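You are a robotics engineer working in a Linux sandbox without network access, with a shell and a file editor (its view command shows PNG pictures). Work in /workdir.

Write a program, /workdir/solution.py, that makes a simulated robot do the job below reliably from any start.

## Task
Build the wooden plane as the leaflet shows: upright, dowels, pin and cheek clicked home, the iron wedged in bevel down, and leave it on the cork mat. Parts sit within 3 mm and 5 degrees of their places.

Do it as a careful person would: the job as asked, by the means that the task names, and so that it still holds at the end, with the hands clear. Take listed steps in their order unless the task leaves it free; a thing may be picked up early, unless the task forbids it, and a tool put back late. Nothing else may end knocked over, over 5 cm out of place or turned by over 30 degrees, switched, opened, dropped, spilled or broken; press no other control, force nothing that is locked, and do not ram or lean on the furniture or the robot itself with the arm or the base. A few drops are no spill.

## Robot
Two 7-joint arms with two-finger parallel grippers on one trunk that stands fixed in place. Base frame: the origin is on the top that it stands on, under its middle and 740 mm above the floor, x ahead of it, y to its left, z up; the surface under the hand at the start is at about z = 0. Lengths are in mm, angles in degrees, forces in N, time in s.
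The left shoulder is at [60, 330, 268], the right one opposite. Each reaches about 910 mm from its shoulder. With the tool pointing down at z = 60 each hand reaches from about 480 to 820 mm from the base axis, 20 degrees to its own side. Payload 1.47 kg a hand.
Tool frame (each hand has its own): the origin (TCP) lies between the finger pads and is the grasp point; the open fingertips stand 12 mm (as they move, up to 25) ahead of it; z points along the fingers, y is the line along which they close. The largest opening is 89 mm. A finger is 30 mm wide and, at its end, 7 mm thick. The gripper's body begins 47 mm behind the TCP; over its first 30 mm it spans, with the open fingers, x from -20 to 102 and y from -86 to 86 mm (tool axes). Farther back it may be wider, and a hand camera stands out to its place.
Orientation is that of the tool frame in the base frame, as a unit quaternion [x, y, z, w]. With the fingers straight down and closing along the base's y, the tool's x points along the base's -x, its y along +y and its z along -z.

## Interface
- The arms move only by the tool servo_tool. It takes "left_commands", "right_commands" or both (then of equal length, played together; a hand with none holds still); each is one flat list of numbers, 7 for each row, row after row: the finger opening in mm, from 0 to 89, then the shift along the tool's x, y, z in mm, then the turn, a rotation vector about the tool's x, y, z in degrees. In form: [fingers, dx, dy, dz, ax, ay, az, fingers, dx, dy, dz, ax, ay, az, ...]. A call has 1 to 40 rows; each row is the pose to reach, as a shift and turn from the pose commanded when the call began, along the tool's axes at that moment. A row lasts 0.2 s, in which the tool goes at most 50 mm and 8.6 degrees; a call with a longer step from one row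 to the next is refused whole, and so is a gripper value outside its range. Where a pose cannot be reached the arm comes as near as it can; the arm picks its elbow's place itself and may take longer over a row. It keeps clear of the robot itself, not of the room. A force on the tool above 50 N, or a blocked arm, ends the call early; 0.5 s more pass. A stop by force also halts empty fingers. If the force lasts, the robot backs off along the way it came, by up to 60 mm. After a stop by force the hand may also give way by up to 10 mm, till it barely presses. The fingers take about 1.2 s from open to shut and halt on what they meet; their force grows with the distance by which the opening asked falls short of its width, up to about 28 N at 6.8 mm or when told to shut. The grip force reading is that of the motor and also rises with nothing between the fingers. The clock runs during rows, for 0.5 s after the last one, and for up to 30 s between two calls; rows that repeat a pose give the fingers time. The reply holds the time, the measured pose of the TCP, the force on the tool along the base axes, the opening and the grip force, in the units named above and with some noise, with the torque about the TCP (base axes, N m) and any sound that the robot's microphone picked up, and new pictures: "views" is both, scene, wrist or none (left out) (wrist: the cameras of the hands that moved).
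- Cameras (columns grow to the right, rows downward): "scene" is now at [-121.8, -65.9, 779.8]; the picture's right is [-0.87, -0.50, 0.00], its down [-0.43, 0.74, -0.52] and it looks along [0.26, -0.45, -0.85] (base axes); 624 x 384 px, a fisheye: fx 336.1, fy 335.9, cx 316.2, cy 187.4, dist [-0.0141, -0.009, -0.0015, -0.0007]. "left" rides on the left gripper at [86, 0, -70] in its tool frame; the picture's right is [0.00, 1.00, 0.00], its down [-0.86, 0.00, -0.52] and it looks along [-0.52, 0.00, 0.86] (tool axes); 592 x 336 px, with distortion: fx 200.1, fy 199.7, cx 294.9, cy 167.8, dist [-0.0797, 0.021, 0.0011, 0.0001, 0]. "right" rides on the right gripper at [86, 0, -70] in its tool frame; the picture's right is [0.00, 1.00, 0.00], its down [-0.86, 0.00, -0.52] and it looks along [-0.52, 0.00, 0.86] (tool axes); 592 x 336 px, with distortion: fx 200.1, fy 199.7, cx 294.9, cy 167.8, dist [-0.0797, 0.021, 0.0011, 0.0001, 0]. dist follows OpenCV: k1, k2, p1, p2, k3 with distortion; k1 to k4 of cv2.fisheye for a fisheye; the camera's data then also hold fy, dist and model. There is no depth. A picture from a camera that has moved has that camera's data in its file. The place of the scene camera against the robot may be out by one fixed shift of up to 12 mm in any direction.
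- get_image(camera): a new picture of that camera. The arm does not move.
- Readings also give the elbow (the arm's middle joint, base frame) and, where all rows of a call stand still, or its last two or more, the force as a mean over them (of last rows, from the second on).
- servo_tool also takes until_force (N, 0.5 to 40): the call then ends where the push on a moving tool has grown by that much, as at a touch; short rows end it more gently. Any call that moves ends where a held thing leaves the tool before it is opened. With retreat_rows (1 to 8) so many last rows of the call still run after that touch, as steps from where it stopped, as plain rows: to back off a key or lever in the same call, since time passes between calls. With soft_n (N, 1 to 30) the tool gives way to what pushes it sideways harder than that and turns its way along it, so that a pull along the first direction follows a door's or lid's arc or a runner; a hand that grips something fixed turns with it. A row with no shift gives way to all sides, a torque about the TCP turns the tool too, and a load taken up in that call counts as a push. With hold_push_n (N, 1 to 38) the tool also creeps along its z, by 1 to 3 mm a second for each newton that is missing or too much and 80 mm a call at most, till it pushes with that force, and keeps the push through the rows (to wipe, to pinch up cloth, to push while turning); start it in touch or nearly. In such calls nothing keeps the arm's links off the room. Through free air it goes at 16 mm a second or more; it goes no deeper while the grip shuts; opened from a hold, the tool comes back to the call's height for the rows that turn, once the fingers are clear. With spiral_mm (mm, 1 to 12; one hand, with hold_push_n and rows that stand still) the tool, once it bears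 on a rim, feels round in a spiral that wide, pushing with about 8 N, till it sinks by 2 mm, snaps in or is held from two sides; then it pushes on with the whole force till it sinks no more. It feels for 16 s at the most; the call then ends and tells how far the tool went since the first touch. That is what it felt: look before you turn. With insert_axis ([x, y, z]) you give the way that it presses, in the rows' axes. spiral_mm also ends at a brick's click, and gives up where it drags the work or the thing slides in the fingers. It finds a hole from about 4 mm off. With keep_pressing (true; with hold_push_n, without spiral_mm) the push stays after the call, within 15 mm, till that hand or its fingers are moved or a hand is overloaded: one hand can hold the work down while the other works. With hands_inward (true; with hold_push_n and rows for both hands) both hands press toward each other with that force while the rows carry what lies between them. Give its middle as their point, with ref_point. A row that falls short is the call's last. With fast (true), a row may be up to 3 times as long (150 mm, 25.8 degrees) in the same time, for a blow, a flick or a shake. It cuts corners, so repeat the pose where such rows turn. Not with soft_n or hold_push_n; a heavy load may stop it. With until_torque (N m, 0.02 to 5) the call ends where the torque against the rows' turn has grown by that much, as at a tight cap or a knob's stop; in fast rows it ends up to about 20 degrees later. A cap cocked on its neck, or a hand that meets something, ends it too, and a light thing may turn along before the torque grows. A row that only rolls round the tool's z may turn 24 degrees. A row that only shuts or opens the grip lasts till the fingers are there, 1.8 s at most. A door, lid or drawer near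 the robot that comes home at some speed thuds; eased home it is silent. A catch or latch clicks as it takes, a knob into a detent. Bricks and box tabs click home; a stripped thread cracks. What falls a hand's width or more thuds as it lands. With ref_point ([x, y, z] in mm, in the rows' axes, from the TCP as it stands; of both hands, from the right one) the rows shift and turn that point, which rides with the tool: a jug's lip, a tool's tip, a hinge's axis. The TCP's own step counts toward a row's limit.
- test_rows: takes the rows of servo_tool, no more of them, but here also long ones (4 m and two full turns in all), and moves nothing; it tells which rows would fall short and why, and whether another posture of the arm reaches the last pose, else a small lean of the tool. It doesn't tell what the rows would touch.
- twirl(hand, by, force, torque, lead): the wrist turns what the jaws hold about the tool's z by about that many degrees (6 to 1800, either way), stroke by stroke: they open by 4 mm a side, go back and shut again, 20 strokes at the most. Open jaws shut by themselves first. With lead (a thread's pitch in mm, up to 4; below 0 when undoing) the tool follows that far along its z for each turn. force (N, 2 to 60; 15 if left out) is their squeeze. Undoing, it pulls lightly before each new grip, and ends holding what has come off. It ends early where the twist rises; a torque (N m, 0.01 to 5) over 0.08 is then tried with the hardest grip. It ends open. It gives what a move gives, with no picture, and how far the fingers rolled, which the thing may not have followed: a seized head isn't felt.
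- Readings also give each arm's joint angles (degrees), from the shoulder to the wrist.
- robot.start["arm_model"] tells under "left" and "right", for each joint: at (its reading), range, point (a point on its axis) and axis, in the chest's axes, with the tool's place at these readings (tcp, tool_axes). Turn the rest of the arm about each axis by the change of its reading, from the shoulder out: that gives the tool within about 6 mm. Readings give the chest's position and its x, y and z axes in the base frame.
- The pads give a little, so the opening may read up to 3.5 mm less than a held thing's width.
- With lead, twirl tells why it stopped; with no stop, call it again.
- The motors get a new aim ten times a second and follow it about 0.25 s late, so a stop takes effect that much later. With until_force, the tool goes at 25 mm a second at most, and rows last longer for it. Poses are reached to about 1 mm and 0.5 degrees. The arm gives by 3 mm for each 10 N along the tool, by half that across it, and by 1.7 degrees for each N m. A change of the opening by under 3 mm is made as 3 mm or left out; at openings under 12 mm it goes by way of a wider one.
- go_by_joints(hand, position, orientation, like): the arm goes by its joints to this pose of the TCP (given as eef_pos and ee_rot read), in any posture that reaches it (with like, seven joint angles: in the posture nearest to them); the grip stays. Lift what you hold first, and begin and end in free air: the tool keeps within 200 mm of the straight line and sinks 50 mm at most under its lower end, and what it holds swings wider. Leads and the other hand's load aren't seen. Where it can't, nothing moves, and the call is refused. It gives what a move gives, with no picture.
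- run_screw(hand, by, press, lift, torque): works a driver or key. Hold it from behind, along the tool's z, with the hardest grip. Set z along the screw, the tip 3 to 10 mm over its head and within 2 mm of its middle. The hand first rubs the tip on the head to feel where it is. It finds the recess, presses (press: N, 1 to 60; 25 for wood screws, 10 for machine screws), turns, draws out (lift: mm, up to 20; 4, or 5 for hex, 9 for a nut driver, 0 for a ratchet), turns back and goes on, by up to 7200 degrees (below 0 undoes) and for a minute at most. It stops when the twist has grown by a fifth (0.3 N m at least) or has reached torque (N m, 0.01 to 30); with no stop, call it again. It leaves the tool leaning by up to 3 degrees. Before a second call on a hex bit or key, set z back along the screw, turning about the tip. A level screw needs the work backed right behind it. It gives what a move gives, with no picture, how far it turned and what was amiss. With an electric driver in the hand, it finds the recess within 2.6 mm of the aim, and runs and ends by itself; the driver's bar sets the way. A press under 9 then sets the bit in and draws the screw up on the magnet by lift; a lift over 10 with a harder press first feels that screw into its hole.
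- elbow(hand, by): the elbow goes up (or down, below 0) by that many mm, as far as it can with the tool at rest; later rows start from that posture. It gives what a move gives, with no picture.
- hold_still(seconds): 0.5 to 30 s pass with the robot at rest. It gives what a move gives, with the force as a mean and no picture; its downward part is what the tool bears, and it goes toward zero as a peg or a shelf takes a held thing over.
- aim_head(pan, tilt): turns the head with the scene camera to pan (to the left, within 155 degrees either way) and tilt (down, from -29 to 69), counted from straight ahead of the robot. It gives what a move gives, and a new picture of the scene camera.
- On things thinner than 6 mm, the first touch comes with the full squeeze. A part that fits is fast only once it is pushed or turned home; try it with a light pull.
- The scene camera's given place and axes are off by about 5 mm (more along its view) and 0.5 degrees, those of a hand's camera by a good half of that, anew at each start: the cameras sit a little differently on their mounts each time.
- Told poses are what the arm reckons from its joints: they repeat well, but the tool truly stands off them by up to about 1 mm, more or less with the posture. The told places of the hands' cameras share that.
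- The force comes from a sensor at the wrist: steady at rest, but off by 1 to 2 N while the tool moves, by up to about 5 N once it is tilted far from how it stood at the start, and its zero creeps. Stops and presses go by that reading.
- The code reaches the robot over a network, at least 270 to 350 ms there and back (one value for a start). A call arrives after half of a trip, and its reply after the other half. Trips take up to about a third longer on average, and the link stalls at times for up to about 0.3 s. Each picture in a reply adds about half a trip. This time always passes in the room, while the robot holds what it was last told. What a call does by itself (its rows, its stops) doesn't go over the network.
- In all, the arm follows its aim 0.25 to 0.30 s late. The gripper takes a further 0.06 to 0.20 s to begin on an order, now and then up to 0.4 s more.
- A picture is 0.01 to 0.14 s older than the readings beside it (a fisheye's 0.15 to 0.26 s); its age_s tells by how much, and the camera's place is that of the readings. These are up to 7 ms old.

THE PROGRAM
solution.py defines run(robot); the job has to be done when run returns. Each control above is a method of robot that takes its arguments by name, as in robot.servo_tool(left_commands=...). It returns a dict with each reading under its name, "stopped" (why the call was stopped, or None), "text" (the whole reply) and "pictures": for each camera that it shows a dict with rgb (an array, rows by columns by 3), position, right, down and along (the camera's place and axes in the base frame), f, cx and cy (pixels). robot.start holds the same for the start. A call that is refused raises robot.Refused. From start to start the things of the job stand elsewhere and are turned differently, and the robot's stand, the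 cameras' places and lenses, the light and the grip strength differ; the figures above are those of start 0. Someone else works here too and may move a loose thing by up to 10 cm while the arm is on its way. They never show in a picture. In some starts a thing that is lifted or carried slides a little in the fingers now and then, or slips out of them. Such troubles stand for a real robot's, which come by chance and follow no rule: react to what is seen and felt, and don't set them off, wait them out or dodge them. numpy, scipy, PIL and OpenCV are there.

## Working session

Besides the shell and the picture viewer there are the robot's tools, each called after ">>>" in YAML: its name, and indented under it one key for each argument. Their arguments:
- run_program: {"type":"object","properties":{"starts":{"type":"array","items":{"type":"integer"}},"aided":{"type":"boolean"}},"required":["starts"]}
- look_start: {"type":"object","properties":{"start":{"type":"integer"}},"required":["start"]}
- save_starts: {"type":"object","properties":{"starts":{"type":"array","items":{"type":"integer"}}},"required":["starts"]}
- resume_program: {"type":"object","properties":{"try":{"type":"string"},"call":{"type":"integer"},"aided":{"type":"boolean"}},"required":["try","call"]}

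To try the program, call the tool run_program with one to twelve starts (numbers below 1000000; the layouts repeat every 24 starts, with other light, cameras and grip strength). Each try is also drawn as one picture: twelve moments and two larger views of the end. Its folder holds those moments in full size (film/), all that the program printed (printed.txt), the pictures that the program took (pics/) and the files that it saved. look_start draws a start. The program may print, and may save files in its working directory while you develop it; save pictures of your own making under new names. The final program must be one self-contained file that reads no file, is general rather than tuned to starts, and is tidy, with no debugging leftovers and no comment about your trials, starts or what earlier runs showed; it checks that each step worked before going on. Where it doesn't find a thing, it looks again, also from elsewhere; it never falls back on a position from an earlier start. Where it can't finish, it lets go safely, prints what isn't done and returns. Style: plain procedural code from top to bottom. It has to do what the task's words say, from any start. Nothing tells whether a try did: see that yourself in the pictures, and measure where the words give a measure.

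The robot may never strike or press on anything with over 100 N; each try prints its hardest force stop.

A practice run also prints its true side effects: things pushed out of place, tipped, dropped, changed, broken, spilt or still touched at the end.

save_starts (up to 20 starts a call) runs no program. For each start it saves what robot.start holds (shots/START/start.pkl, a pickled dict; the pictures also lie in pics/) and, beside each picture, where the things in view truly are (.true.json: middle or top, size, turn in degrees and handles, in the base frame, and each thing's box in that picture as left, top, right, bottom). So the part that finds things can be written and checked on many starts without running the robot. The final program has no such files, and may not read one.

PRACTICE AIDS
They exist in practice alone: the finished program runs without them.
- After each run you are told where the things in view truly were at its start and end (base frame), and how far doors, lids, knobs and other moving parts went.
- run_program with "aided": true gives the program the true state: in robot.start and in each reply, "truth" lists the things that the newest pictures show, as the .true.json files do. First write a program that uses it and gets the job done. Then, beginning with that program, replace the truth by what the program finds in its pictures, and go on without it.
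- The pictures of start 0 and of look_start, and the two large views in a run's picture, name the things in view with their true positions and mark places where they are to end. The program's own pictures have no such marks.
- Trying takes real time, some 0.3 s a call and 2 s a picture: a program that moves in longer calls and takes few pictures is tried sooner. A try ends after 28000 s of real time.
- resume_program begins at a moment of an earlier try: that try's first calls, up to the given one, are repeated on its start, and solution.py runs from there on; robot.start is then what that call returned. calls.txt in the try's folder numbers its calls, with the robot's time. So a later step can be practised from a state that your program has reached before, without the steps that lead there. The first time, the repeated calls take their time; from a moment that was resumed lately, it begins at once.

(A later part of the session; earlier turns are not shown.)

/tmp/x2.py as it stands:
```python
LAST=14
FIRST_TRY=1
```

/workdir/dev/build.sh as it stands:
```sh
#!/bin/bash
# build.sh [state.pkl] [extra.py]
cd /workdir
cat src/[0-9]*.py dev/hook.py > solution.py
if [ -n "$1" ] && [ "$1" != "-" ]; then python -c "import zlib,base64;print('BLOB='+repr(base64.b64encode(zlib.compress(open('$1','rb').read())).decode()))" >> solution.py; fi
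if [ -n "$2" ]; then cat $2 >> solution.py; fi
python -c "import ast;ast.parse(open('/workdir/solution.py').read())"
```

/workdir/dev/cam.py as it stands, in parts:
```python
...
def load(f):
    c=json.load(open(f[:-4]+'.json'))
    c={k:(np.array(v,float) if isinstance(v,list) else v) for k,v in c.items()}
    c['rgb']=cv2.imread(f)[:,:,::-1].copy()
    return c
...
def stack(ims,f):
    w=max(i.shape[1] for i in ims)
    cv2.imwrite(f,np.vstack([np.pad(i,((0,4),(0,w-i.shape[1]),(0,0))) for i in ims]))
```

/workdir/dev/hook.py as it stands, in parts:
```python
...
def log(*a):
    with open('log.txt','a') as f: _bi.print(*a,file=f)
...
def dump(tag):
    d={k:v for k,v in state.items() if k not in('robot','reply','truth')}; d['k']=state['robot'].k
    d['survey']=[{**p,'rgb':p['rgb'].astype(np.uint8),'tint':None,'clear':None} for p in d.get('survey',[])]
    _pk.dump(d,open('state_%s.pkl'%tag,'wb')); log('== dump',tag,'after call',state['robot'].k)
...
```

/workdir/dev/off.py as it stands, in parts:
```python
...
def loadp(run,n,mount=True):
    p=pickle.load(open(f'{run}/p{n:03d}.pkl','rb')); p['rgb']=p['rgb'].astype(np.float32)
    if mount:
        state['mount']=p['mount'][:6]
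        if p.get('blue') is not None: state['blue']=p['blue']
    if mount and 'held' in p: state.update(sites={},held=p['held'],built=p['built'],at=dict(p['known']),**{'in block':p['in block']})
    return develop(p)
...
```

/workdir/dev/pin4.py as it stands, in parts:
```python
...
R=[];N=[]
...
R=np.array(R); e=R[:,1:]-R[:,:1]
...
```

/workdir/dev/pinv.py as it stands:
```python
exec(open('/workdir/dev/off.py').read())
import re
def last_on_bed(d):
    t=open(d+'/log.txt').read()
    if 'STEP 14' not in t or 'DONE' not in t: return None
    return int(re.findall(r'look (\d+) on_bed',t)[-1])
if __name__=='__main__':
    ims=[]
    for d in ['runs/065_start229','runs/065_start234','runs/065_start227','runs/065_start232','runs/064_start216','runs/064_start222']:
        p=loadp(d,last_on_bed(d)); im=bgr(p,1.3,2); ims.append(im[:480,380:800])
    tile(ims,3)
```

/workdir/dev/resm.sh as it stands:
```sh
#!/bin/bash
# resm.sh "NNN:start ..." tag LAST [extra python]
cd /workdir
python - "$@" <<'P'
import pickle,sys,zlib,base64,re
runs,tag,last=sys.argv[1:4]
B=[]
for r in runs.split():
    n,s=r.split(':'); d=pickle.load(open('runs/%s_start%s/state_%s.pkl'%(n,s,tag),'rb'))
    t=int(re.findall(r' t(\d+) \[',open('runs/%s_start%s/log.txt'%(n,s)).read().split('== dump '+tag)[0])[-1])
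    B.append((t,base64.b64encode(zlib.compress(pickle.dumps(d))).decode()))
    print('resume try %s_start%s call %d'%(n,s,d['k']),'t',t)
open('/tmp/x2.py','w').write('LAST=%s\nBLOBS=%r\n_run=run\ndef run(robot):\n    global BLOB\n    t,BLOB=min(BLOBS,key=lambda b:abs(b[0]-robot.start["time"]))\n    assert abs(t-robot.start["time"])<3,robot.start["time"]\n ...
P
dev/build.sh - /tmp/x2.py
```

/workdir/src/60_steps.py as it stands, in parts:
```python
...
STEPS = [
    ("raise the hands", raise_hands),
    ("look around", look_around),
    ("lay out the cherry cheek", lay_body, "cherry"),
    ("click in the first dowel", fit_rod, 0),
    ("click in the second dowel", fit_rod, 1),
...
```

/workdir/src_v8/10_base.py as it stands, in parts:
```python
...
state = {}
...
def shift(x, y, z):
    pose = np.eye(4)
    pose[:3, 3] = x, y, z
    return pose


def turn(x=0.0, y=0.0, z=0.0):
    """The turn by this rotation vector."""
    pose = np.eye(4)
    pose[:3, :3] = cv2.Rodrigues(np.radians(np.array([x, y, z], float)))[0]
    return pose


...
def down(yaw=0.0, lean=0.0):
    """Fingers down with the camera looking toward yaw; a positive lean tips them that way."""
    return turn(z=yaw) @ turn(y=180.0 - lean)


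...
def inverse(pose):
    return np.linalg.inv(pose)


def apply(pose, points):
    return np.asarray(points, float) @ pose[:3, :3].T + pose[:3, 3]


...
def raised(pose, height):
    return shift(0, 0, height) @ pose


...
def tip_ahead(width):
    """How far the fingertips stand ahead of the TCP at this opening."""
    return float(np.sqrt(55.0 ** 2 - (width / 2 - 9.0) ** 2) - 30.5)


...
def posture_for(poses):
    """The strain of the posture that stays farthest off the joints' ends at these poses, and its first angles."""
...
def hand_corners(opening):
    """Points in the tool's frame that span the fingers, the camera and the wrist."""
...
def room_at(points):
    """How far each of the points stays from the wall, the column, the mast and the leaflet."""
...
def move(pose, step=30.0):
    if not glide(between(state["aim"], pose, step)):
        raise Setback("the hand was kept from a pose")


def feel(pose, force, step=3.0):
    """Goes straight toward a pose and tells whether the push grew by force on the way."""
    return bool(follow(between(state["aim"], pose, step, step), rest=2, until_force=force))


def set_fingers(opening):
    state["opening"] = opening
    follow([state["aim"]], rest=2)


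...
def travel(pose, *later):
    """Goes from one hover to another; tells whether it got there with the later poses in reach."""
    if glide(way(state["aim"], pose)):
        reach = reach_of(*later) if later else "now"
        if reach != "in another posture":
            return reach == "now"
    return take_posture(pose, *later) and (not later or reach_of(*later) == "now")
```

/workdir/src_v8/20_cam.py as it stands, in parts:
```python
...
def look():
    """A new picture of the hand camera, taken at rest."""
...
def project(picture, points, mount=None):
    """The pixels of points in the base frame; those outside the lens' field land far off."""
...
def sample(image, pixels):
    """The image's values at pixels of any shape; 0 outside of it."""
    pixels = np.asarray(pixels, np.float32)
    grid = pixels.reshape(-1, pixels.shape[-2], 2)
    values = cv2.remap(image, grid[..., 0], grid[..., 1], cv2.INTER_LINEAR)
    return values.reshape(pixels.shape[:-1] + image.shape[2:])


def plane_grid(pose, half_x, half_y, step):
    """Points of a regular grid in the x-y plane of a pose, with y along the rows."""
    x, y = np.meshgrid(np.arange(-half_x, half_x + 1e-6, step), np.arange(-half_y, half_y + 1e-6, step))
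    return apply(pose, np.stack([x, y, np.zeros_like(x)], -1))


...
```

```bash
cd /workdir; sed -n 1,60p src/50_find.py; ls runs | tail -30; cat dev/wedges.py; sed -n 1,60p dev/pin6.py
```

```text
# ---------------------------------------------------------------- finding things

STAND = shift(0, 29, 0) @ turn(x=90)
BED = shift(20, 0, 0) @ turn(y=45)
IN_BODY = {"iron": BED @ shift(-58, 0, 0), "wedge": BED @ shift(-55.7, 0, 4)}
MAT = prism(rectangle(128, 123), 0, MAT_TOP)
HALF_REST = [prism(rectangle(45, 35), -16, -12)] + [prism(rectangle(5, 35), -12, 0) + [x, 0, 0] for x in (-26, 26)]
BLADES = {
    "iron": np.array([(x, y, z) for y in (-19, 19) for x, z in ((-62, 0), (-62, 4), (55, 0), (62, 4))], float),
    "wedge": np.array([(x, y, z) for y in (-19, 19) for x, z in ((-45, 0), (-45, 19), (45, 0), (45, 2))], float),
}


def wood_solid(name, foot=0.0):
    return name, prism(WOOD[name]["outline"], foot, foot + WOOD[name]["thick"])


def shape_of(name):
    """A thing's solids, and the outline that it shows from above with that outline's height."""
    if name in WOOD:
        return [wood_solid(name)], WOOD[name]["outline"], WOOD[name]["thick"]
    if name == "block":
        return [(name, prism(rectangle(82, 22), 0, 24))], rectangle(82, 22), 24
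    if name in BLADES:
        return [(name, BLADES[name])], rectangle(BLADES[name][:, 0].max(), 19), BLADES[name][:, 2].mean() * 2
    if name == "upright":
        return [(tint, apply(STAND, corners)) for tint, corners in state["built"]], rectangle(95, 29), 40
    top = max(corners[:, 2].max() for tint, corners in state["built"] if tint in WOOD)
    return state["built"], WOOD["cherry"]["outline"], (9 + top) / 2


def laid(name, pose):
    """A pose brought to the height of what the thing lies on there: the blades' rest, the mat or the table."""
    middle = apply(inverse(state["at"]["mat"]) @ pose, middle_of(shape_of(name)[1]))
    foot = REST_TOP if pose[2, 3] > REST_TOP - 1 else MAT_TOP if np.abs(middle[:2]).max() < 125 else 0.0
    return raised(pose, foot - pose[2, 3])


def stamp_darkness(picture, pose):
    """How dark a line lies across the iron near its end at -x, where the butt bears the maker's name on top."""
    lines = sample(picture["rgb"], project(picture, plane_grid(pose @ shift(-51.5, 0, 4), 7, 13, 0.5))).mean((0, 2))
    return float(np.max(np.minimum(lines[:-16], lines[16:]) - lines[8:-8]) / (np.median(lines) + 1))


def on_holes(picture, pose, holes):
    """A pose shifted so that its empty holes, as points in its frame, lie on those that are seen."""
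    places = [pose @ shift(*hole) for hole in holes]
    misses = [seen - place[:3, 3] for place in places if (seen := hole_centre(picture, place, 4.5)) is not None]
    log("   hole misses", np.array(misses)[:, :2].ravel() if misses else None)
    return shift(*np.median(misses, 0)) @ pose if misses else pose


def spot(picture, name, guess):
    """The exact pose of a thing that lies near a guess, or None."""
    solids, outline, top = shape_of(name)
    near = apply(guess, middle_of(outline))
    if state["held"]:
        picture = masked(picture, apply(picture["tool"], state["held"]["corners"]))
065_start235
065_start236
066_start142
066_start168
066_start186
066_start205
066_start210
066_start218
066_start225
066_start227
066_start229
066_start230
066_start231
066_start234
067_start142
067_start168
067_start186
067_start205
067_start210
067_start218
067_start220
067_start227
067_start229
067_start230
067_start231
067_start234
068_start227
069_start234
070_start227
071_start234
import glob,re,sys,numpy as np,pickle
rows=[]
for f in sum((sorted(glob.glob('runs/%s_*/log.txt'%p)) for p in sys.argv[1:]),[]):
    t=open(f).read()
    if 'STEP 14' not in t or 'DONE' not in t: continue
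    t=t.split('STEP 14')[1]
    D=[tuple(map(float,m)) for m in re.findall(r'drive (\S+) sunk (\S+) F (\S+)',t)]
    c=re.findall(r'CHECK wedge \[\s*(\S+)',t)
    p=pickle.load(open(sorted(glob.glob(f[:-8]+'/p[0-9]*.pkl'))[-1],'rb'))
    T={x['name']:x for x in p['truth'] or [] if 'centre' in x}
    if 'plane wedge' not in T: continue
    b=(np.array(T['cherry plane cheek']['centre'])+T['walnut plane cheek']['centre'])/2
    w=np.array(T['plane wedge']['centre'])-b; i=np.array(T['thick plane iron']['centre'])-b
    rows.append((D[-1][2],'%s along %.1f  w %s i %s check %s  '%(f.split('/')[1][-12:],-((w[1]-12.85)+(w[2]+30-49.9))/2**.5,w[1:],i[1:],c[-1]) +' '.join('%.1f:%d'%d[1:] for d in D[-7:])))
for r in sorted(rows): print(r[1])
exec(open("/workdir/dev/pin5.py").read().rsplit("if __name__",1)[0])
def tint_ends(picture, name, points, outward):
    pixels = project(picture, points)
    steps = project(picture, points + outward) - pixels
    scale = np.linalg.norm(steps, axis=1)
    offsets, good, c = edges_near(picture, likeness(picture, name), pixels, steps / scale[:, None], 14)
    return np.median(offsets / scale), good.mean()
def depth(p,body):
    row=np.array([(0,y,0) for y in range(-10,11,2)],float)
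    eye=apply(inverse(body),p['told'][:3,3])-[6.9,0,35]
    reach=5*np.hypot(eye[0],eye[2])/eye[2]
    dx,g=tint_ends(p,'pin',apply(body,row+[6.9+reach,0,35]),body[:3,0])
    bed=body@shift(dx,0,0)@BED@shift(-55.7,0,4)
    a,g2=tint_ends(p,'wedge',apply(bed,row+[-45,0,0]),-bed[:3,0])
    return -a,dx,g,g2
def tr(p):
    T={x['name']:x for x in p['truth'] or [] if 'centre' in x}
    if not all(k in T for k in('plane wedge','cherry plane cheek','walnut plane cheek')): return np.nan,np.nan,np.nan
    b=(np.array(T['cherry plane cheek']['centre'])+T['walnut plane cheek']['centre'])/2
    w=np.array(T['plane wedge']['centre'])-b; i=np.array(T['thick plane iron']['centre'])-b if 'thick plane iron' in T else np.full(3,np.nan)
    return -((w[1]-12.85)+(w[2]+30-49.9))/2**.5,-((i[1]-20.3)+(i[2]-17))/2**.5,b[2]-30
if __name__=='__main__':
  for d in sorted(sum((glob.glob('runs/%s*'%a) for a in sys.argv[1:]),[])):
    print(d,'end truth %.1f'%truth_along(d)[0])
    out=[]
    for a,sunk,F,n in drives(d):
        if F<4.5: continue
        p=loadp(d,n); m=depth(p,state['at']['upright']); t=tr(p)
        out.append('F%d m%.1f(t%.1f s%.1f dx%.1f%s)'%(F,m[0],t[0],sunk,m[1],'' if min(m[2:])>0.5 else ' g%.1f/%.1f'%m[2:]))
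    p=loadp(d,last_on_bed(d)); m=depth(p,state['at']['upright'])
    print('   ',' '.join(out),'| after %.1f dx %.1f'%m[:2])
```

```bash
cd /workdir; ls pics | head -80; ls runs/071_start234 | head -40; ls runs/*.png 2>/dev/null | tail -3; cat dev/pin5.py | head -30
```

```text
calls.txt
film
film.png
log.txt
p054.pkl
p055.pkl
p056.pkl
p057.pkl
p058.pkl
p059.pkl
p060.pkl
p061.pkl
p062.pkl
p063.pkl
p064.pkl
p065.pkl
p066.pkl
p067.pkl
p068.pkl
p069.pkl
p070.pkl
p071.pkl
p072.pkl
p073.pkl
p074.pkl
p075.pkl
p076.pkl
p077.pkl
pics
printed.txt
solution.py
state_14.pkl
exec(open("/workdir/dev/pin3.py").read().rsplit("if __name__",1)[0])
def drives(d):
    t=open(d+'/log.txt').read().split('STEP 14')[1]
    return [(float(a),float(b),float(c),int(n)) for a,b,c,n in re.findall(r'drive (\S+) sunk (\S+) F (\S+)\n   look (\d+)',t)]
if __name__=='__main__':
    ims=[]
    for d in sorted(glob.glob('runs/066_*')):
        p=loadp(d,drives(d)[-1][3]); body=state['at']['upright']
        print(d,apply(inverse(body),p['told'][:3,3]),apply(inverse(body),p['tool'][:3,3]))
        im=bgr(p,1.5,2); ims.append(im[130:600,440:740])
    tile(ims,6)
```

```bash
cd /workdir; cat runs/071_start234/printed.txt | tail -30; find . -iname '*leaf*' | head; ls /tmp/*.png | head -80; ls shots | head -3; ls shots/0 shots/0/pics 2>/dev/null
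```

```text
/tmp/c4.png
/tmp/c5.png
/tmp/m.png
/tmp/m2.png
0
1
10
shots/0:
pics
start.pkl

shots/0/pics:
000_left.json
000_left.png
000_left.true.json
000_right.json
000_right.png
000_right.true.json
000_scene.json
000_scene.png
000_scene.true.json
```

View /workdir/runs/071_start234/film.png

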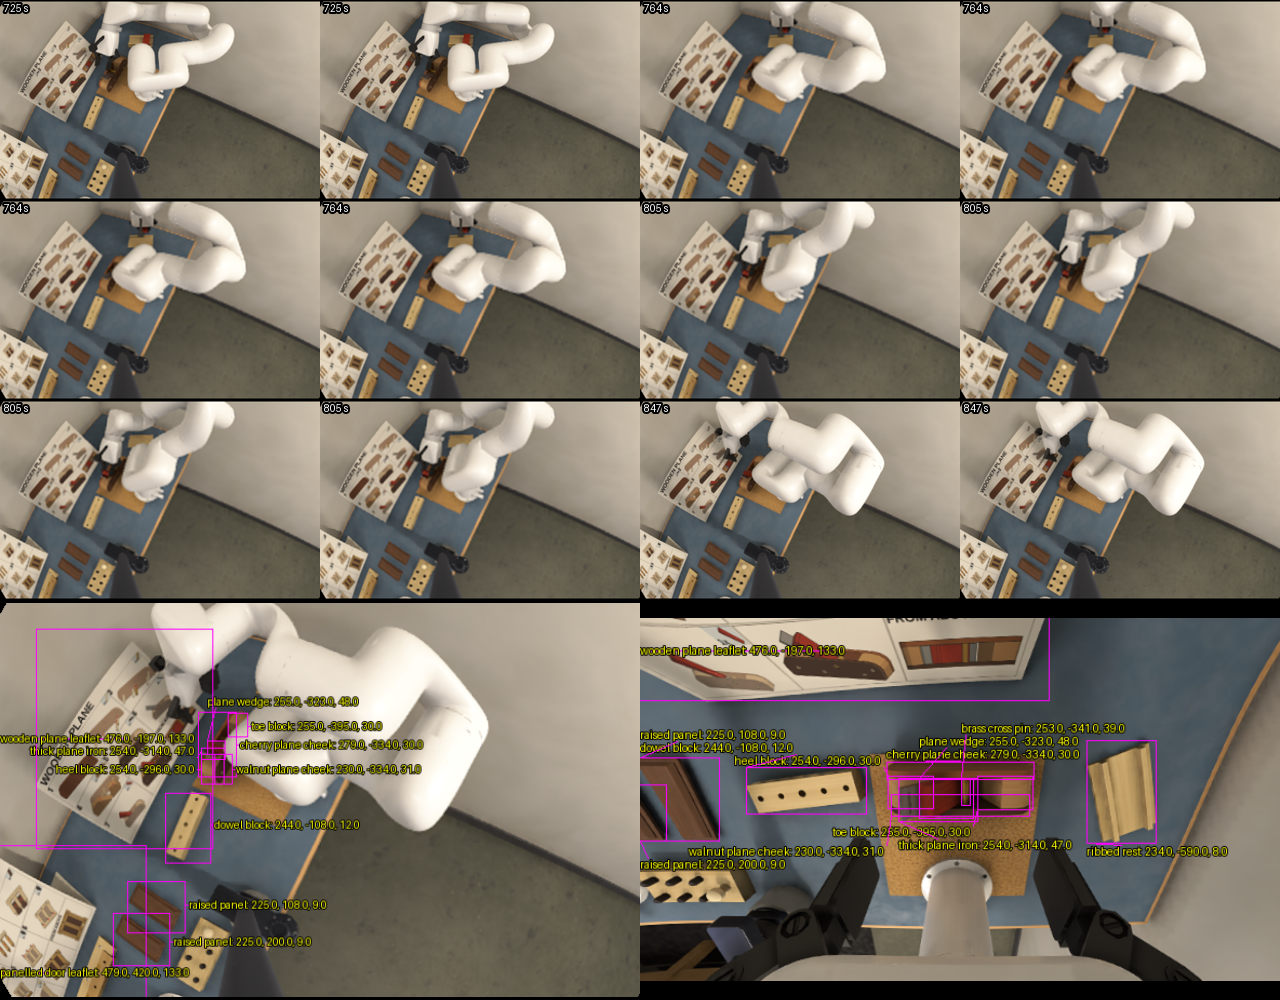

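```bash
cd /workdir; cat src/20_cam.py; cat dev/pin3.py | head -30; cat dev/res.sh; grep -n "leaflet" src/50_find.py
```

```text
# ---------------------------------------------------------------- the hand camera

def look():
    """A new picture of the hand camera, taken at rest."""
    told = state["robot"].get_image(camera="right")["pictures"]["right"]
    pose = shift(*told["position"])
    pose[:3, :3] = np.array([told["right"], told["down"], told["along"]], float).T
    return develop({"rgb": np.asarray(told["rgb"], np.float32), "told": pose, "tool": state["tool"],
                    "lens": np.array([told["f"], told["fy"], told["cx"], told["cy"]], float),
                    "dist": np.array(told["dist"], float), "width": state["width"]})


def develop(picture):
    """Adds the tint of each pixel, and a mask of the pixels that the hand itself does not cover."""
    logs = np.log(cv2.GaussianBlur(picture["rgb"], (0, 0), 0.7) + 4)
    tint = np.dstack([logs[..., 0] - logs[..., 1], logs[..., 1] - logs[..., 2]])
    if "blue" not in state:
        bluest = np.median(tint[tint.sum(-1) < np.percentile(tint.sum(-1), 15)], 0)
        state["blue"] = np.median(tint[np.linalg.norm(tint - bluest, axis=-1) < 0.1], 0)
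    picture["tint"] = tint - state["blue"]
    picture["clear"] = np.pad(np.ones(np.array(tint.shape[:2]) - 4, np.float32), 2)
    picture["clear"][int(project(picture, apply(picture["tool"], [38, 0, -52]))[1]) - 2:] = 0
    half, tip = picture["width"] / 2, tip_ahead(picture["width"])
    profiles = [[(half - 1, tip + 1), (half + 8, tip + 1), (half - 1, tip - 45), (half + 16, tip - 45)],
                [(half - 1, tip - 40), (half + 22, tip - 36), (min(half, 20) - 1, -52), (half + 36, -52)]]
    for profile, side in itertools.product(profiles, (-1, 1)):
        picture = masked(picture, apply(picture["tool"], [(x, side * y, z) for x in (-17, 18) for y, z in profile]))
    return picture


def masked(picture, corners):
    """The picture with a convex solid taken out of its clear pixels."""
    hull = cv2.convexHull(project(picture, corners).astype(np.int32))
    clear = cv2.fillConvexPoly(picture["clear"].copy(), hull, 0)
    return {**picture, "clear": cv2.polylines(clear, [hull], True, 0, 4)}


def camera_pose(picture, mount=None):
    mount = state["mount"] if mount is None else mount
    return picture["told"] @ shift(*mount[:3]) @ turn(*mount[3:])


def project(picture, points, mount=None):
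    """The pixels of points in the base frame; those outside the lens' field land far off."""
    local = apply(inverse(camera_pose(picture, mount)), points)
    depth = np.maximum(local[..., 2], 1e-3)
    x, y = np.clip(local[..., 0] / depth, -3, 3), np.clip(local[..., 1] / depth, -3, 3)
    k1, k2, p1, p2, k3 = picture["dist"]
    r2 = x * x + y * y
    radial = 1 + k1 * r2 + k2 * r2 ** 2 + k3 * r2 ** 3
    fx, fy, cx, cy = picture["lens"]
    return np.stack([fx * (x * radial + 2 * p1 * x * y + p2 * (r2 + 2 * x * x)) + cx,
                     fy * (y * radial + p1 * (r2 + 2 * y * y) + 2 * p2 * x * y) + cy], -1)


def sample(image, pixels):
    """The image's values at pixels of any shape; 0 outside of it."""
    pixels = np.asarray(pixels, np.float32)
    grid = pixels.reshape(-1, pixels.shape[-2], 2)
    values = cv2.remap(image, grid[..., 0], grid[..., 1], cv2.INTER_LINEAR)
    return values.reshape(pixels.shape[:-1] + image.shape[2:])


def plane_grid(pose, half_x, half_y, step):
    """Points of a regular grid in the x-y plane of a pose, with y along the rows."""
    x, y = np.meshgrid(np.arange(-half_x, half_x + 1e-6, step), np.arange(-half_y, half_y + 1e-6, step))
    return apply(pose, np.stack([x, y, np.zeros_like(x)], -1))


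def likeness(picture, name):
    """For each pixel, from 0 to 1, how much its tint is that of the named thing."""
    if name == "wedge":
        return np.clip((picture["tint"][..., 0] - 0.85) / 0.15, 0, 1).astype(np.float32)
    if name == "pin":
        return np.clip((picture["tint"] @ [-1, 1] - 0.28) / 0.12, 0, 1).astype(np.float32)
    if name in ("body", "upright"):
        return np.max([likeness(picture, part) for part in ("cherry", "heel", "walnut")], axis=0)
    tint = np.array(TINTS[name], np.float32)
    spread = 0.05 + 0.09 * np.linalg.norm(tint)
    return np.exp(-(np.linalg.norm(picture["tint"] - tint, axis=-1) / spread) ** 4 / 2).astype(np.float32)


def share(picture, name, points):
    """How much of the points is in view, and how much of that has the named thing's tint."""
    pixels = project(picture, points)
    clear = sample(picture["clear"], pixels)
    return float(clear.mean()), float((sample(likeness(picture, name), pixels) * clear).sum() / (clear.sum() + 1e-6))


def inner_points(outline, height, inset=3.0):
    """Points spread over the inside of an outline."""
    outline = np.array(outline, np.float32)
    (x0, y0), (x1, y1) = outline.min(0), outline.max(0)
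    return np.array([(x, y, height) for x in np.arange(x0, x1, 3.0) for y in np.arange(y0, y1, 3.0)
                     if cv2.pointPolygonTest(outline, (float(x), float(y)), True) >= inset])
exec(open("/workdir/dev/pin2.py").read().rsplit("if __name__",1)[0])
def line_profile(p,name,pose,steps):
    pts=np.array([[(s,y,0) for y in range(-12,13,2)] for s in steps],float)
    uv=project(p,apply(pose,pts))
    return sample(likeness(p,name),uv).mean(1), sample(p['clear'],uv).mean(1)
def measure(p,body):
    steps=np.arange(-16,16.01,0.2)
    brass,c=line_profile(p,'pin',body@shift(6.9,0,35),steps)
    if brass.max()<0.5: return None
    on=steps[brass>brass.max()/2]
    dx=(on.min()+on.max())/2
    bed=body@shift(dx,0,0)@BED@shift(-55.7,0,4)
    red,c2=line_profile(p,'wedge',bed@shift(-45,0,0),steps)
    return dx,on.max()-on.min(),steps[np.cumsum(0.5-red).argmax()],c.min(),c2.min()
if __name__=='__main__':
    R=[]
    for d in sorted(glob.glob('runs/0[4-6]*_start*')):
        try:
            n=last_on_bed(d)
            if n is None: continue
            ta=truth_along(d)
            if ta is None: continue
            p=loadp(d,n); body=state['at']['upright']
        except Exception as e: continue
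        m=measure(p,body)
        if m is None: print(d,'none'); continue
        R.append((ta[0],m[2],m[0],m[1],body[1,3]-ta[1][1]))
        print(d,'truth %.1f'%ta[0],'meas %.1f'%m[2],'dx %.1f (true %.1f) w %.1f clear %.1f %.1f'%(m[0],R[-1][-1],m[1],m[3],m[4]))
    R=np.array(R); e=R[:,1]-R[:,0]; print(len(R),'bias',e.mean(),'sd',e.std(),'range',e.min(),e.max(), 'sd truth',R[:,0].std(),'sd meas',R[:,1].std())
#!/bin/bash
# res.sh NNN start tag LAST [extra python]
cd /workdir
python - "$@" <<'P'
import pickle,sys
n,s,tag,last=sys.argv[1:5]
d=pickle.load(open('runs/%s_start%s/state_%s.pkl'%(n,s,tag),'rb'))
x='LAST=%s\n'%last
if tag.startswith('set'):
    d['step']-=1; x+='FIRST_TRY=%d\n'%(int(tag.split('_')[1])+1)
pickle.dump(d,open('/tmp/st.pkl','wb')); open('/tmp/x2.py','w').write(x+'\n'.join(sys.argv[5:])+'\n')
print('resume try %s_start%s call %d'%(n,s,d['k']))
P
dev/build.sh /tmp/st.pkl /tmp/x2.py
189:    """Finds the leaflet's foot and the mat."""
195:        feet = places_for(picture, "leaflet", rectangle(LEAFLET_HALF, 5), 0, COLUMN + [320, 0], 180, 1)
200:            state["at"]["leaflet"] = fit_outline([picture], [("leaflet", np.array(board))], foot)[0]
204:    raise Setback("the leaflet and the mat were not found")
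```

```bash
cd /workdir; head -30 dev/pin2.py; cat > dev/leaf.py <<'E'
exec(open("/workdir/dev/pin5.py").read().rsplit("if __name__",1)[0])
def board(): return state['at']['leaflet']@turn(x=np.degrees(np.arctan2(265,96.5)))
def rect(p,cx,cy,hx,hy,step):
    g=plane_grid(board()@shift(cx,cy,0),hx,hy,step)[::-1]
    uv=project(p,g).astype(np.float32)
    return cv2.remap(p['rgb'].astype(np.uint8),uv[...,0],uv[...,1],cv2.INTER_CUBIC)[...,::-1]
if __name__=='__main__':
    d=sys.argv[1]; best=[]
    for f in sorted(glob.glob(d+'/p[0-9]*.pkl')):
        n=int(f[-7:-4]); p=loadp(d,n)
        if 'leaflet' not in state['at']: continue
        g=plane_grid(board()@shift(0,141,0),200,135,10); c=sample(p['clear'],project(p,g)).mean()
        best.append((c,n))
    print(sorted(best)[-8:])
    p=loadp(d,sorted(best)[-1][1]); cv2.imwrite('/tmp/m.png',rect(p,0,141,215,145,0.4))
E
python dev/leaf.py runs/067_start234
```

```text
exec(open('/workdir/dev/pinv.py').read().split("if __name__")[0])
def log(*a): pass
def truth_along(d):
    p=pickle.load(open(sorted(glob.glob(d+'/p[0-9]*.pkl'))[-1],'rb'))
    T={x['name']:x for x in p['truth'] or [] if 'centre' in x}
    if 'plane wedge' not in T: return None
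    b=(np.array(T['cherry plane cheek']['centre'])+T['walnut plane cheek']['centre'])/2
    w=np.array(T['plane wedge']['centre'])-b
    return -((w[1]-12.85)+(w[2]+30-49.9))/2**.5, b
def pin_shift(p,body):
    xs=np.arange(-14,14.01,0.2)
    toward=unit((apply(inverse(body),p['told'][:3,3])-[6.9,0,35])*[1,0,1]); side=np.cross([0,1,0],toward); side*=np.sign(side[0])
    pts=np.array([6.9,0,35])+xs[:,None,None]*side+np.arange(-14,14.1,2)[None,:,None]*np.array([0,1,0])
    uv=project(p,apply(body,pts))
    return xs,sample(likeness(p,'pin'),uv).mean(1),sample(p['tint'],uv).mean(1),sample(p['clear'],uv).mean(1),side
if __name__=='__main__':
    ims=[]
    for d in ['runs/065_start229','runs/065_start234','runs/065_start227','runs/065_start232','runs/064_start216','runs/064_start222']:
        p=loadp(d,last_on_bed(d)); body=state['at']['upright']
        xs,l,t,c,side=pin_shift(p,body)
        print(d,truth_along(d),body[:3,3],side); print(l[::5]); print(t[::5].T); print(c[::5])
        im=bgr(p,1.6,4)
        dots(im,project(p,apply(body,[[6.9+s*5*side[0],y,35+s*5*side[2]] for s in(-1,1) for y in (-20,-10,0,10,20)])),4)
        dots(im,project(p,apply(body@BED@shift(-55.7,0,4),BLADES['wedge'])),4,(255,0,0),2)
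        ims.append(im[540:1100,980:1400])
    tile(ims,3)
[(np.float32(0.41442317), 57), (np.float32(0.41795173), 52), (np.float32(0.4733504), 53), (np.float32(0.4893837), 9), (np.float32(0.49457785), 8), (np.float32(0.5247169), 10), (np.float32(0.5393075), 7), (np.float32(0.54140353), 5)]
```

View /tmp/m.png

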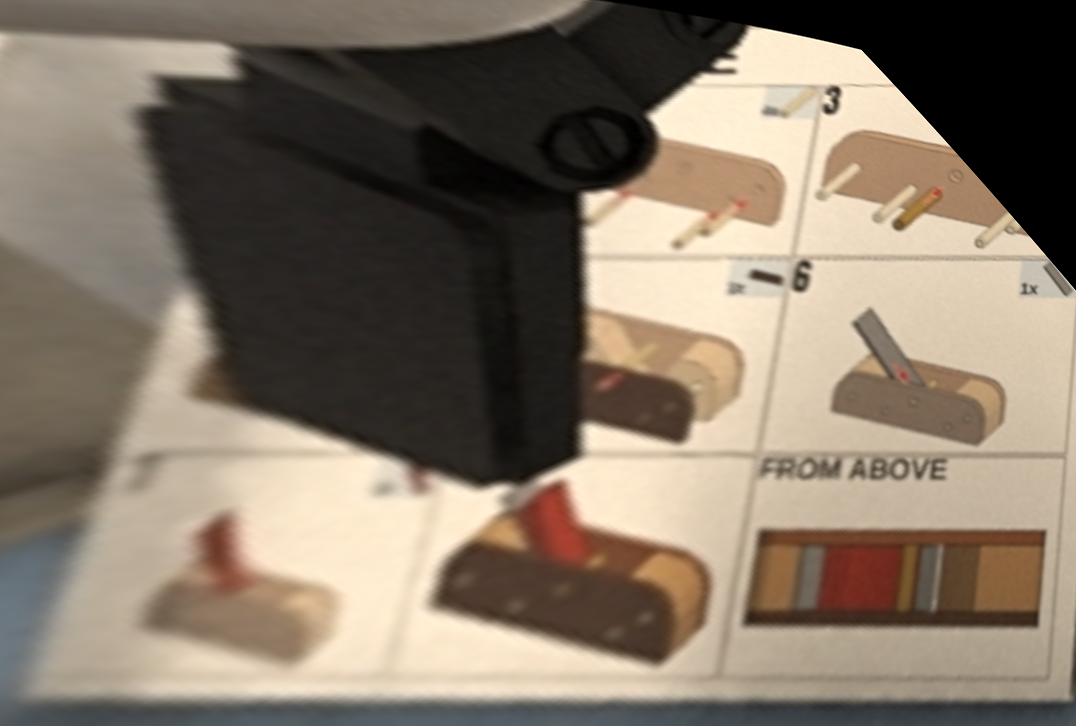

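```bash
cd /workdir; cat > dev/leaf2.py <<'E'
exec(open("/workdir/dev/leaf.py").read().rsplit("if __name__",1)[0])
d=sys.argv[1]
S=pickle.load(open(d+'/state_13.pkl','rb')); p=loadp(d,5); state.update({k:v for k,v in S.items() if k!='survey'})
cam=inverse(p['tool'])@p['told']; B=board(); print(B)
pts=apply(B,[(x,55+y,0) for x in (88,116,149,175,204) for y in (-18,0,18)])
rng=np.random.default_rng(0); R=[]
hc=hand_corners(0)
for k in range(150000):
    yaw,lean,roll=rng.uniform(-180,180),rng.uniform(-45,50),rng.uniform(-45,45)
    T=shift(*(pts[7]+rng.uniform(-110,110,3)))@down(yaw,lean)@turn(x=roll)
    c=apply(T,hc)
    if c[:,2].min()<25 or room_at(c).min()<15: continue
    if (c[(c[:,0]<310)][:,2]<115).any(): continue
    q={**p,'told':T@cam,'tool':T}; uv=project(q,pts)
    if uv[:,0].min()<10 or uv[:,0].max()>580 or uv[:,1].min()<8 or uv[:,1].max()>250: continue
    tip=project(q,apply(T,[[15,0,tip_ahead(0)+2]]))[0]
    if ((abs(uv[:,0]-tip[0])<35+1.2*(uv[:,1]-tip[1]))&(uv[:,1]>tip[1]-8)).any(): continue
    R.append((np.linalg.norm(uv[4]-uv[7])/33,T,(yaw,lean,roll)))
R.sort(key=lambda r:-r[0]); out=[]
for s,T,a in R[:150]:
    c=posture_for([T])[0]
    if c<8: out.append(T); print('%.2f'%s,T[:3,3].round(),np.round(a),'%.1f'%c)
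    if len(out)>=10: break
pickle.dump(out,open('/tmp/poses.pkl','wb'))
E
time python dev/leaf2.py runs/067_start234
```

```text
[[   0.05    0.34   -0.94  380.91]
 [  -1.      0.02   -0.04 -199.65]
 [   0.      0.94    0.34    0.  ]
 [   0.      0.      0.      1.  ]]
1.93 [ 337. -378.   94.] [169. -37. -35.] 0.3
1.90 [ 327. -350.   70.] [-153.  -21.   21.] 0.3
1.87 [ 345. -395.  108.] [-67.  14.   7.] 0.3
1.82 [ 347. -399.   97.] [-149.  -13.  -15.] 2.8
1.82 [ 368. -391.  110.] [-170.  -31.  -38.] 0.5
1.78 [ 400. -428.  146.] [-27.  22.   5.] 0.4
1.73 [ 359. -405.  124.] [-45.  20.   8.] 0.3
1.73 [ 368. -441.  122.] [-45.  20. -12.] 1.8
1.73 [ 428. -438.  115.] [-17.  33. -15.] 0.3
1.73 [ 377. -394.  129.] [-130.   -3.  -33.] 1.2
real	0m17.680s
user	0m17.678s
sys	0m0.118s
```

```bash
cd /workdir; python - <<'E' > /tmp/extra.txt
import pickle
P=pickle.load(open('/tmp/poses.pkl','rb'))
print('POSES=%r'%[P[i].round(5).tolist() for i in (0,2,5,6,4)])
print('''
def leaf():
    state["clear height"]=115.0
    move(raised(state["aim"],50)); set_fingers(0)
    for T in POSES:
        T=np.array(T); T[:3,:3]=Rotation.from_matrix(T[:3,:3]).as_matrix()
        if travel(raised(T,70),T):
            if not feel(T,5,6):
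                look(); move(T@shift(2,1.5,-2)); look(); move(T@shift(-2,-1,-3)); look()
            move(raised(T,70))
STEPS[15]=("leaf",leaf)
''')
E
dev/resm.sh "067:234" 13 14 'TRIES=1' "$(cat /tmp/extra.txt)"
```

```text
resume try 067_start234 call 361 t 725
```

>>> resume_program:
  try: "067_start234"
  call: 361
  aided: true

```text
start 234: the program ran to its end; ended at 821 s after 54 calls; force stops 0; side effects: none; picture: runs/072_start234/film.png
truly, at the start (base frame, mm): cork mat top [165.0, -330.0, 4.0], turned -90.0 degrees; cherry plane cheek middle [217.0, -320.0, 9.0], turned -86.0 degrees; heel block middle [145.0, -77.0, 20.0], turned -97.0 degrees; toe block middle [4.0, -153.0, 20.0], turned -106.0 degrees; thick plane iron middle [266.0, -576.0, 18.0], turned -67.0 degrees; plane wedge middle [202.0, -604.0, 21.0], turned -67.0 degrees; plane dowel middle [238.0, -40.0, 36.0], turned -83.0 degrees; plane dowel middle [242.0, -74.0, 36.0], turned -83.0 degrees; plane dowel middle [250.0, -141.0, 36.0], turned -83.0 degrees; plane dowel middle [255.0, -175.0, 36.0], turned -83.0 degrees; brass cross pin middle [246.0, -107.0, 36.0], turned -83.0 degrees; walnut plane cheek middle [64.0, -616.0, 5.0], turned -72.0 degrees; wooden plane leaflet middle [476.0, -197.0, 133.0], turned -87.0 degrees; dowel block middle [246.0, -107.0, 12.0], turned -83.0 degrees; ribbed rest middle [234.0, -590.0, 8.0], turned -67.0 degrees; raised panel middle [225.0, 108.0, 9.0], turned -90.0 degrees
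truly, at the end (base frame, mm): cork mat top [165.0, -330.0, 4.0], turned -90.0 degrees; cherry plane cheek middle [279.0, -330.0, 30.0], turned -89.0 degrees; heel block middle [254.0, -293.0, 30.0], turned -89.0 degrees; toe block middle [255.0, -393.0, 30.0], turned -89.0 degrees; thick plane iron middle [254.0, -312.0, 45.0], turned -89.0 degrees; plane wedge middle [202.0, -604.0, 21.0], turned -67.0 degrees; brass cross pin middle [253.0, -337.0, 39.0], turned -89.0 degrees; walnut plane cheek middle [230.0, -331.0, 30.0], turned -89.0 degrees; wooden plane leaflet middle [476.0, -197.0, 133.0], turned -87.0 degrees; dowel block middle [244.0, -108.0, 12.0], turned -83.0 degrees; ribbed rest middle [234.0, -590.0, 8.0], turned -67.0 degrees; panelled door leaflet middle [479.0, 420.0, 133.0], turned -90.0 degrees; raised panel middle [225.0, 200.0, 9.0], turned -90.0 degrees; raised panel middle [225.0, 108.0, 9.0], turned -90.0 degrees
```

```bash
cd /workdir; cat > dev/leaf3.py <<'E'
exec(open("/workdir/dev/leaf.py").read().rsplit("if __name__",1)[0])
d=sys.argv[1]; ims=[]
for f in sorted(glob.glob(d+'/p[0-9]*.pkl'))[:-1]:
    p=loadp(d,int(f[-7:-4])); ims.append(rect(p,146,55,68,26,0.125))
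print(len(ims)); cv2.imwrite('/tmp/m.png',np.vstack([ims[0],ims[3],ims[6]]))
pickle.dump(ims,open('/tmp/ims.pkl','wb'))
E
python dev/leaf3.py runs/072_start234
```

```text
15
```

View /tmp/m.png

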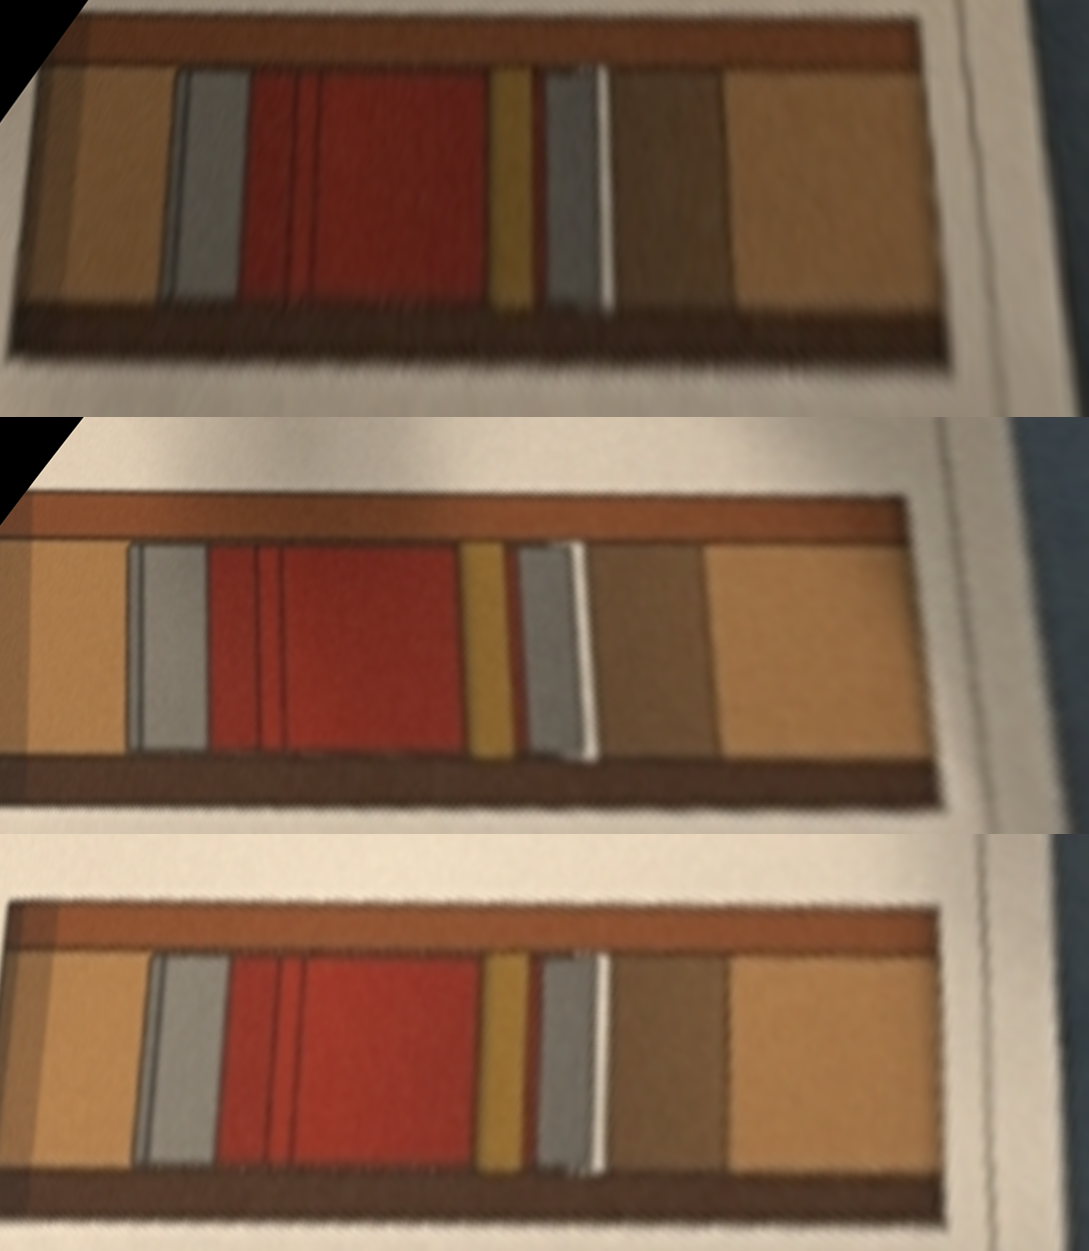

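```bash
cd /workdir; cat > dev/leaf4.py <<'E'
exec(open("/workdir/dev/leaf.py").read().rsplit("if __name__",1)[0])
d=sys.argv[1]; P=[loadp(d,int(f[-7:-4])) for f in sorted(glob.glob(d+'/p[0-9]*.pkl'))[:-1]]
B=board(); step=0.2
xs=np.arange(-105,105.01,step); ys=np.arange(-36,36.01,step); X,Y=np.meshgrid(xs,ys)
def view(p,H):
    q=cv2.perspectiveTransform(np.stack([X,Y],-1).astype(np.float32).reshape(-1,1,2),H).reshape(X.shape+(2,))
    uv=project(p,apply(B,np.dstack([q,0*X]))).astype(np.float32)
    return cv2.remap(p['rgb'].astype(np.float32),uv[...,0],uv[...,1],cv2.INTER_CUBIC)
def topl(px,py): return (146-68+px*0.125,55+26-py*0.125)
C={0:[(45,12),(918,18),(950,372),(5,355)],3:[(-8,491-417),(906,497-417),(943,808-417),(-25,803-417)],6:[(10,902-834),(939,908-834),(945,1225-834),(-17,1217-834)]}
src=np.float32([(-95,29),(95,29),(95,-29),(-95,-29)])
out=[]
for k in range(9):
    H=cv2.getPerspectiveTransform(src,np.float32([topl(*c) for c in C[k//3*3]]))
    # refine on dark lines of known place
    for it in range(4):
        im=view(P[k],H); g=cv2.GaussianBlur(np.log(im.sum(-1).clip(1)),(0,0),1.5)
        A=[];b=[];S=[];D=[]
        def edge(v,t,c,sign,w=2.5):
            m=abs(t-c)<w; gr=np.gradient(v)*sign; gr=np.clip(gr[m]-0.3*gr[m].max(),0,None); return (gr*t[m]).sum()/gr.sum()
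        L=np.exp(g)
        for x in range(-75,90,10):
            v=L[:,abs(xs-x)<4].mean(1)
            for c in(-29,29): S.append((x,c));D.append((x,edge(v,ys,c,np.sign(c))))
        W=[]
        for y in (-15,-5,5,15):
            rows=abs(ys-y)<4; v=L[rows].mean(0); col=np.log(im[rows].mean(0).clip(1))
            gy=col[:,1]-col[:,2]; rg=col[:,0]-col[:,1]
            W.append(((-87,y),(edge(v,xs,-87,1),y))); W.append(((95,y),(edge(v,xs,95,1)-0.35,y)))
            W.append(((6.9,y),((edge(col[:,1],xs,1.9,1)+edge(col[:,1],xs,11.9,-1))/2,y)))
        def res(h):
            M=np.r_[h,1].reshape(3,3); f=lambda s:cv2.perspectiveTransform(np.array(s,float).reshape(-1,1,2),M).reshape(-1,2)
            return np.r_[f(S)[:,1]-np.array(D)[:,1],3*(f([w[0] for w in W])[:,0]-np.array([w[1] for w in W])[:,0])]
        r=least_squares(res,[1,0,0,0,1,0,0,0],x_scale=[1,1,100,1,1,100,.01,.01]); H=H@np.r_[r.x,1].reshape(3,3)
    im=view(P[k],H); col=im[abs(ys)<15].mean(0); v=col.sum(1); lg=np.log(col.clip(1))
    def dark(c,w=1.6):
        m=abs(xs-c)<w; vv=cv2.GaussianBlur(v.reshape(1,-1),(0,0),2)[0]; s=np.gradient(np.gradient(vv))[m]; s=np.clip(s-0.4*s.max(),0,None); return (s*xs[m]).sum()/s.sum()
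    rg=lg[:,0]-lg[:,1]
    o=[edge(rg,xs,-64.8,-1),dark(-62.3,1.3),edge(rg,xs,-48.4,1),dark(-38),dark(-33.5),edge(rg,xs,1.9,-1),edge(rg,xs,11.9,1,2),edge(rg,xs,15,-1,2),edge(v,xs,25.6,1,1.5),edge(v,xs,28,-1,1.5),edge(v,xs,51,1)]
    print(k,'rms %.2f'%np.std(r.fun),np.round(o,2)); out.append(o)
    if k==4: cv2.imwrite('/tmp/m.png',im[::-1,:,::-1].clip(0,255).astype(np.uint8))
print(np.round(np.median(out,0),2))
E
python dev/leaf4.py runs/072_start234
```

```text
0 rms 0.22 [-66.25 -63.55 -49.97 -39.54 -34.76   1.77  11.52  14.15  25.66  27.78  52.69]
1 rms 0.18 [-66.22 -63.55 -50.02 -39.54 -34.75   1.85  11.51  14.1   25.64  27.78  52.69]
2 rms 0.20 [-66.23 -63.54 -49.97 -39.54 -34.74   1.71  11.44  14.16  25.63  27.76  52.64]
3 rms 0.17 [-66.41 -63.58 -50.05 -39.57 -34.78   1.78  11.48  14.13  25.6   27.83  52.65]
4 rms 0.18 [-66.39 -63.58 -50.05 -39.56 -34.79   1.74  11.46  14.13  25.55  27.83  52.67]
5 rms 0.17 [-66.39 -63.58 -50.03 -39.57 -34.78   1.71  11.46  14.17  25.58  27.85  52.7 ]
6 rms 0.17 [-66.31 -63.57 -50.01 -39.55 -34.76   1.73  11.48  14.16  25.63  27.78  52.69]
7 rms 0.17 [-66.26 -63.56 -49.97 -39.55 -34.76   1.75  11.47  14.17  25.61  27.79  52.65]
8 rms 0.17 [-66.28 -63.56 -50.   -39.55 -34.75   1.79  11.48  14.14  25.63  27.79  52.66]
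[-66.28 -63.56 -50.01 -39.55 -34.76   1.75  11.48  14.15  25.63  27.79  52.67]
```

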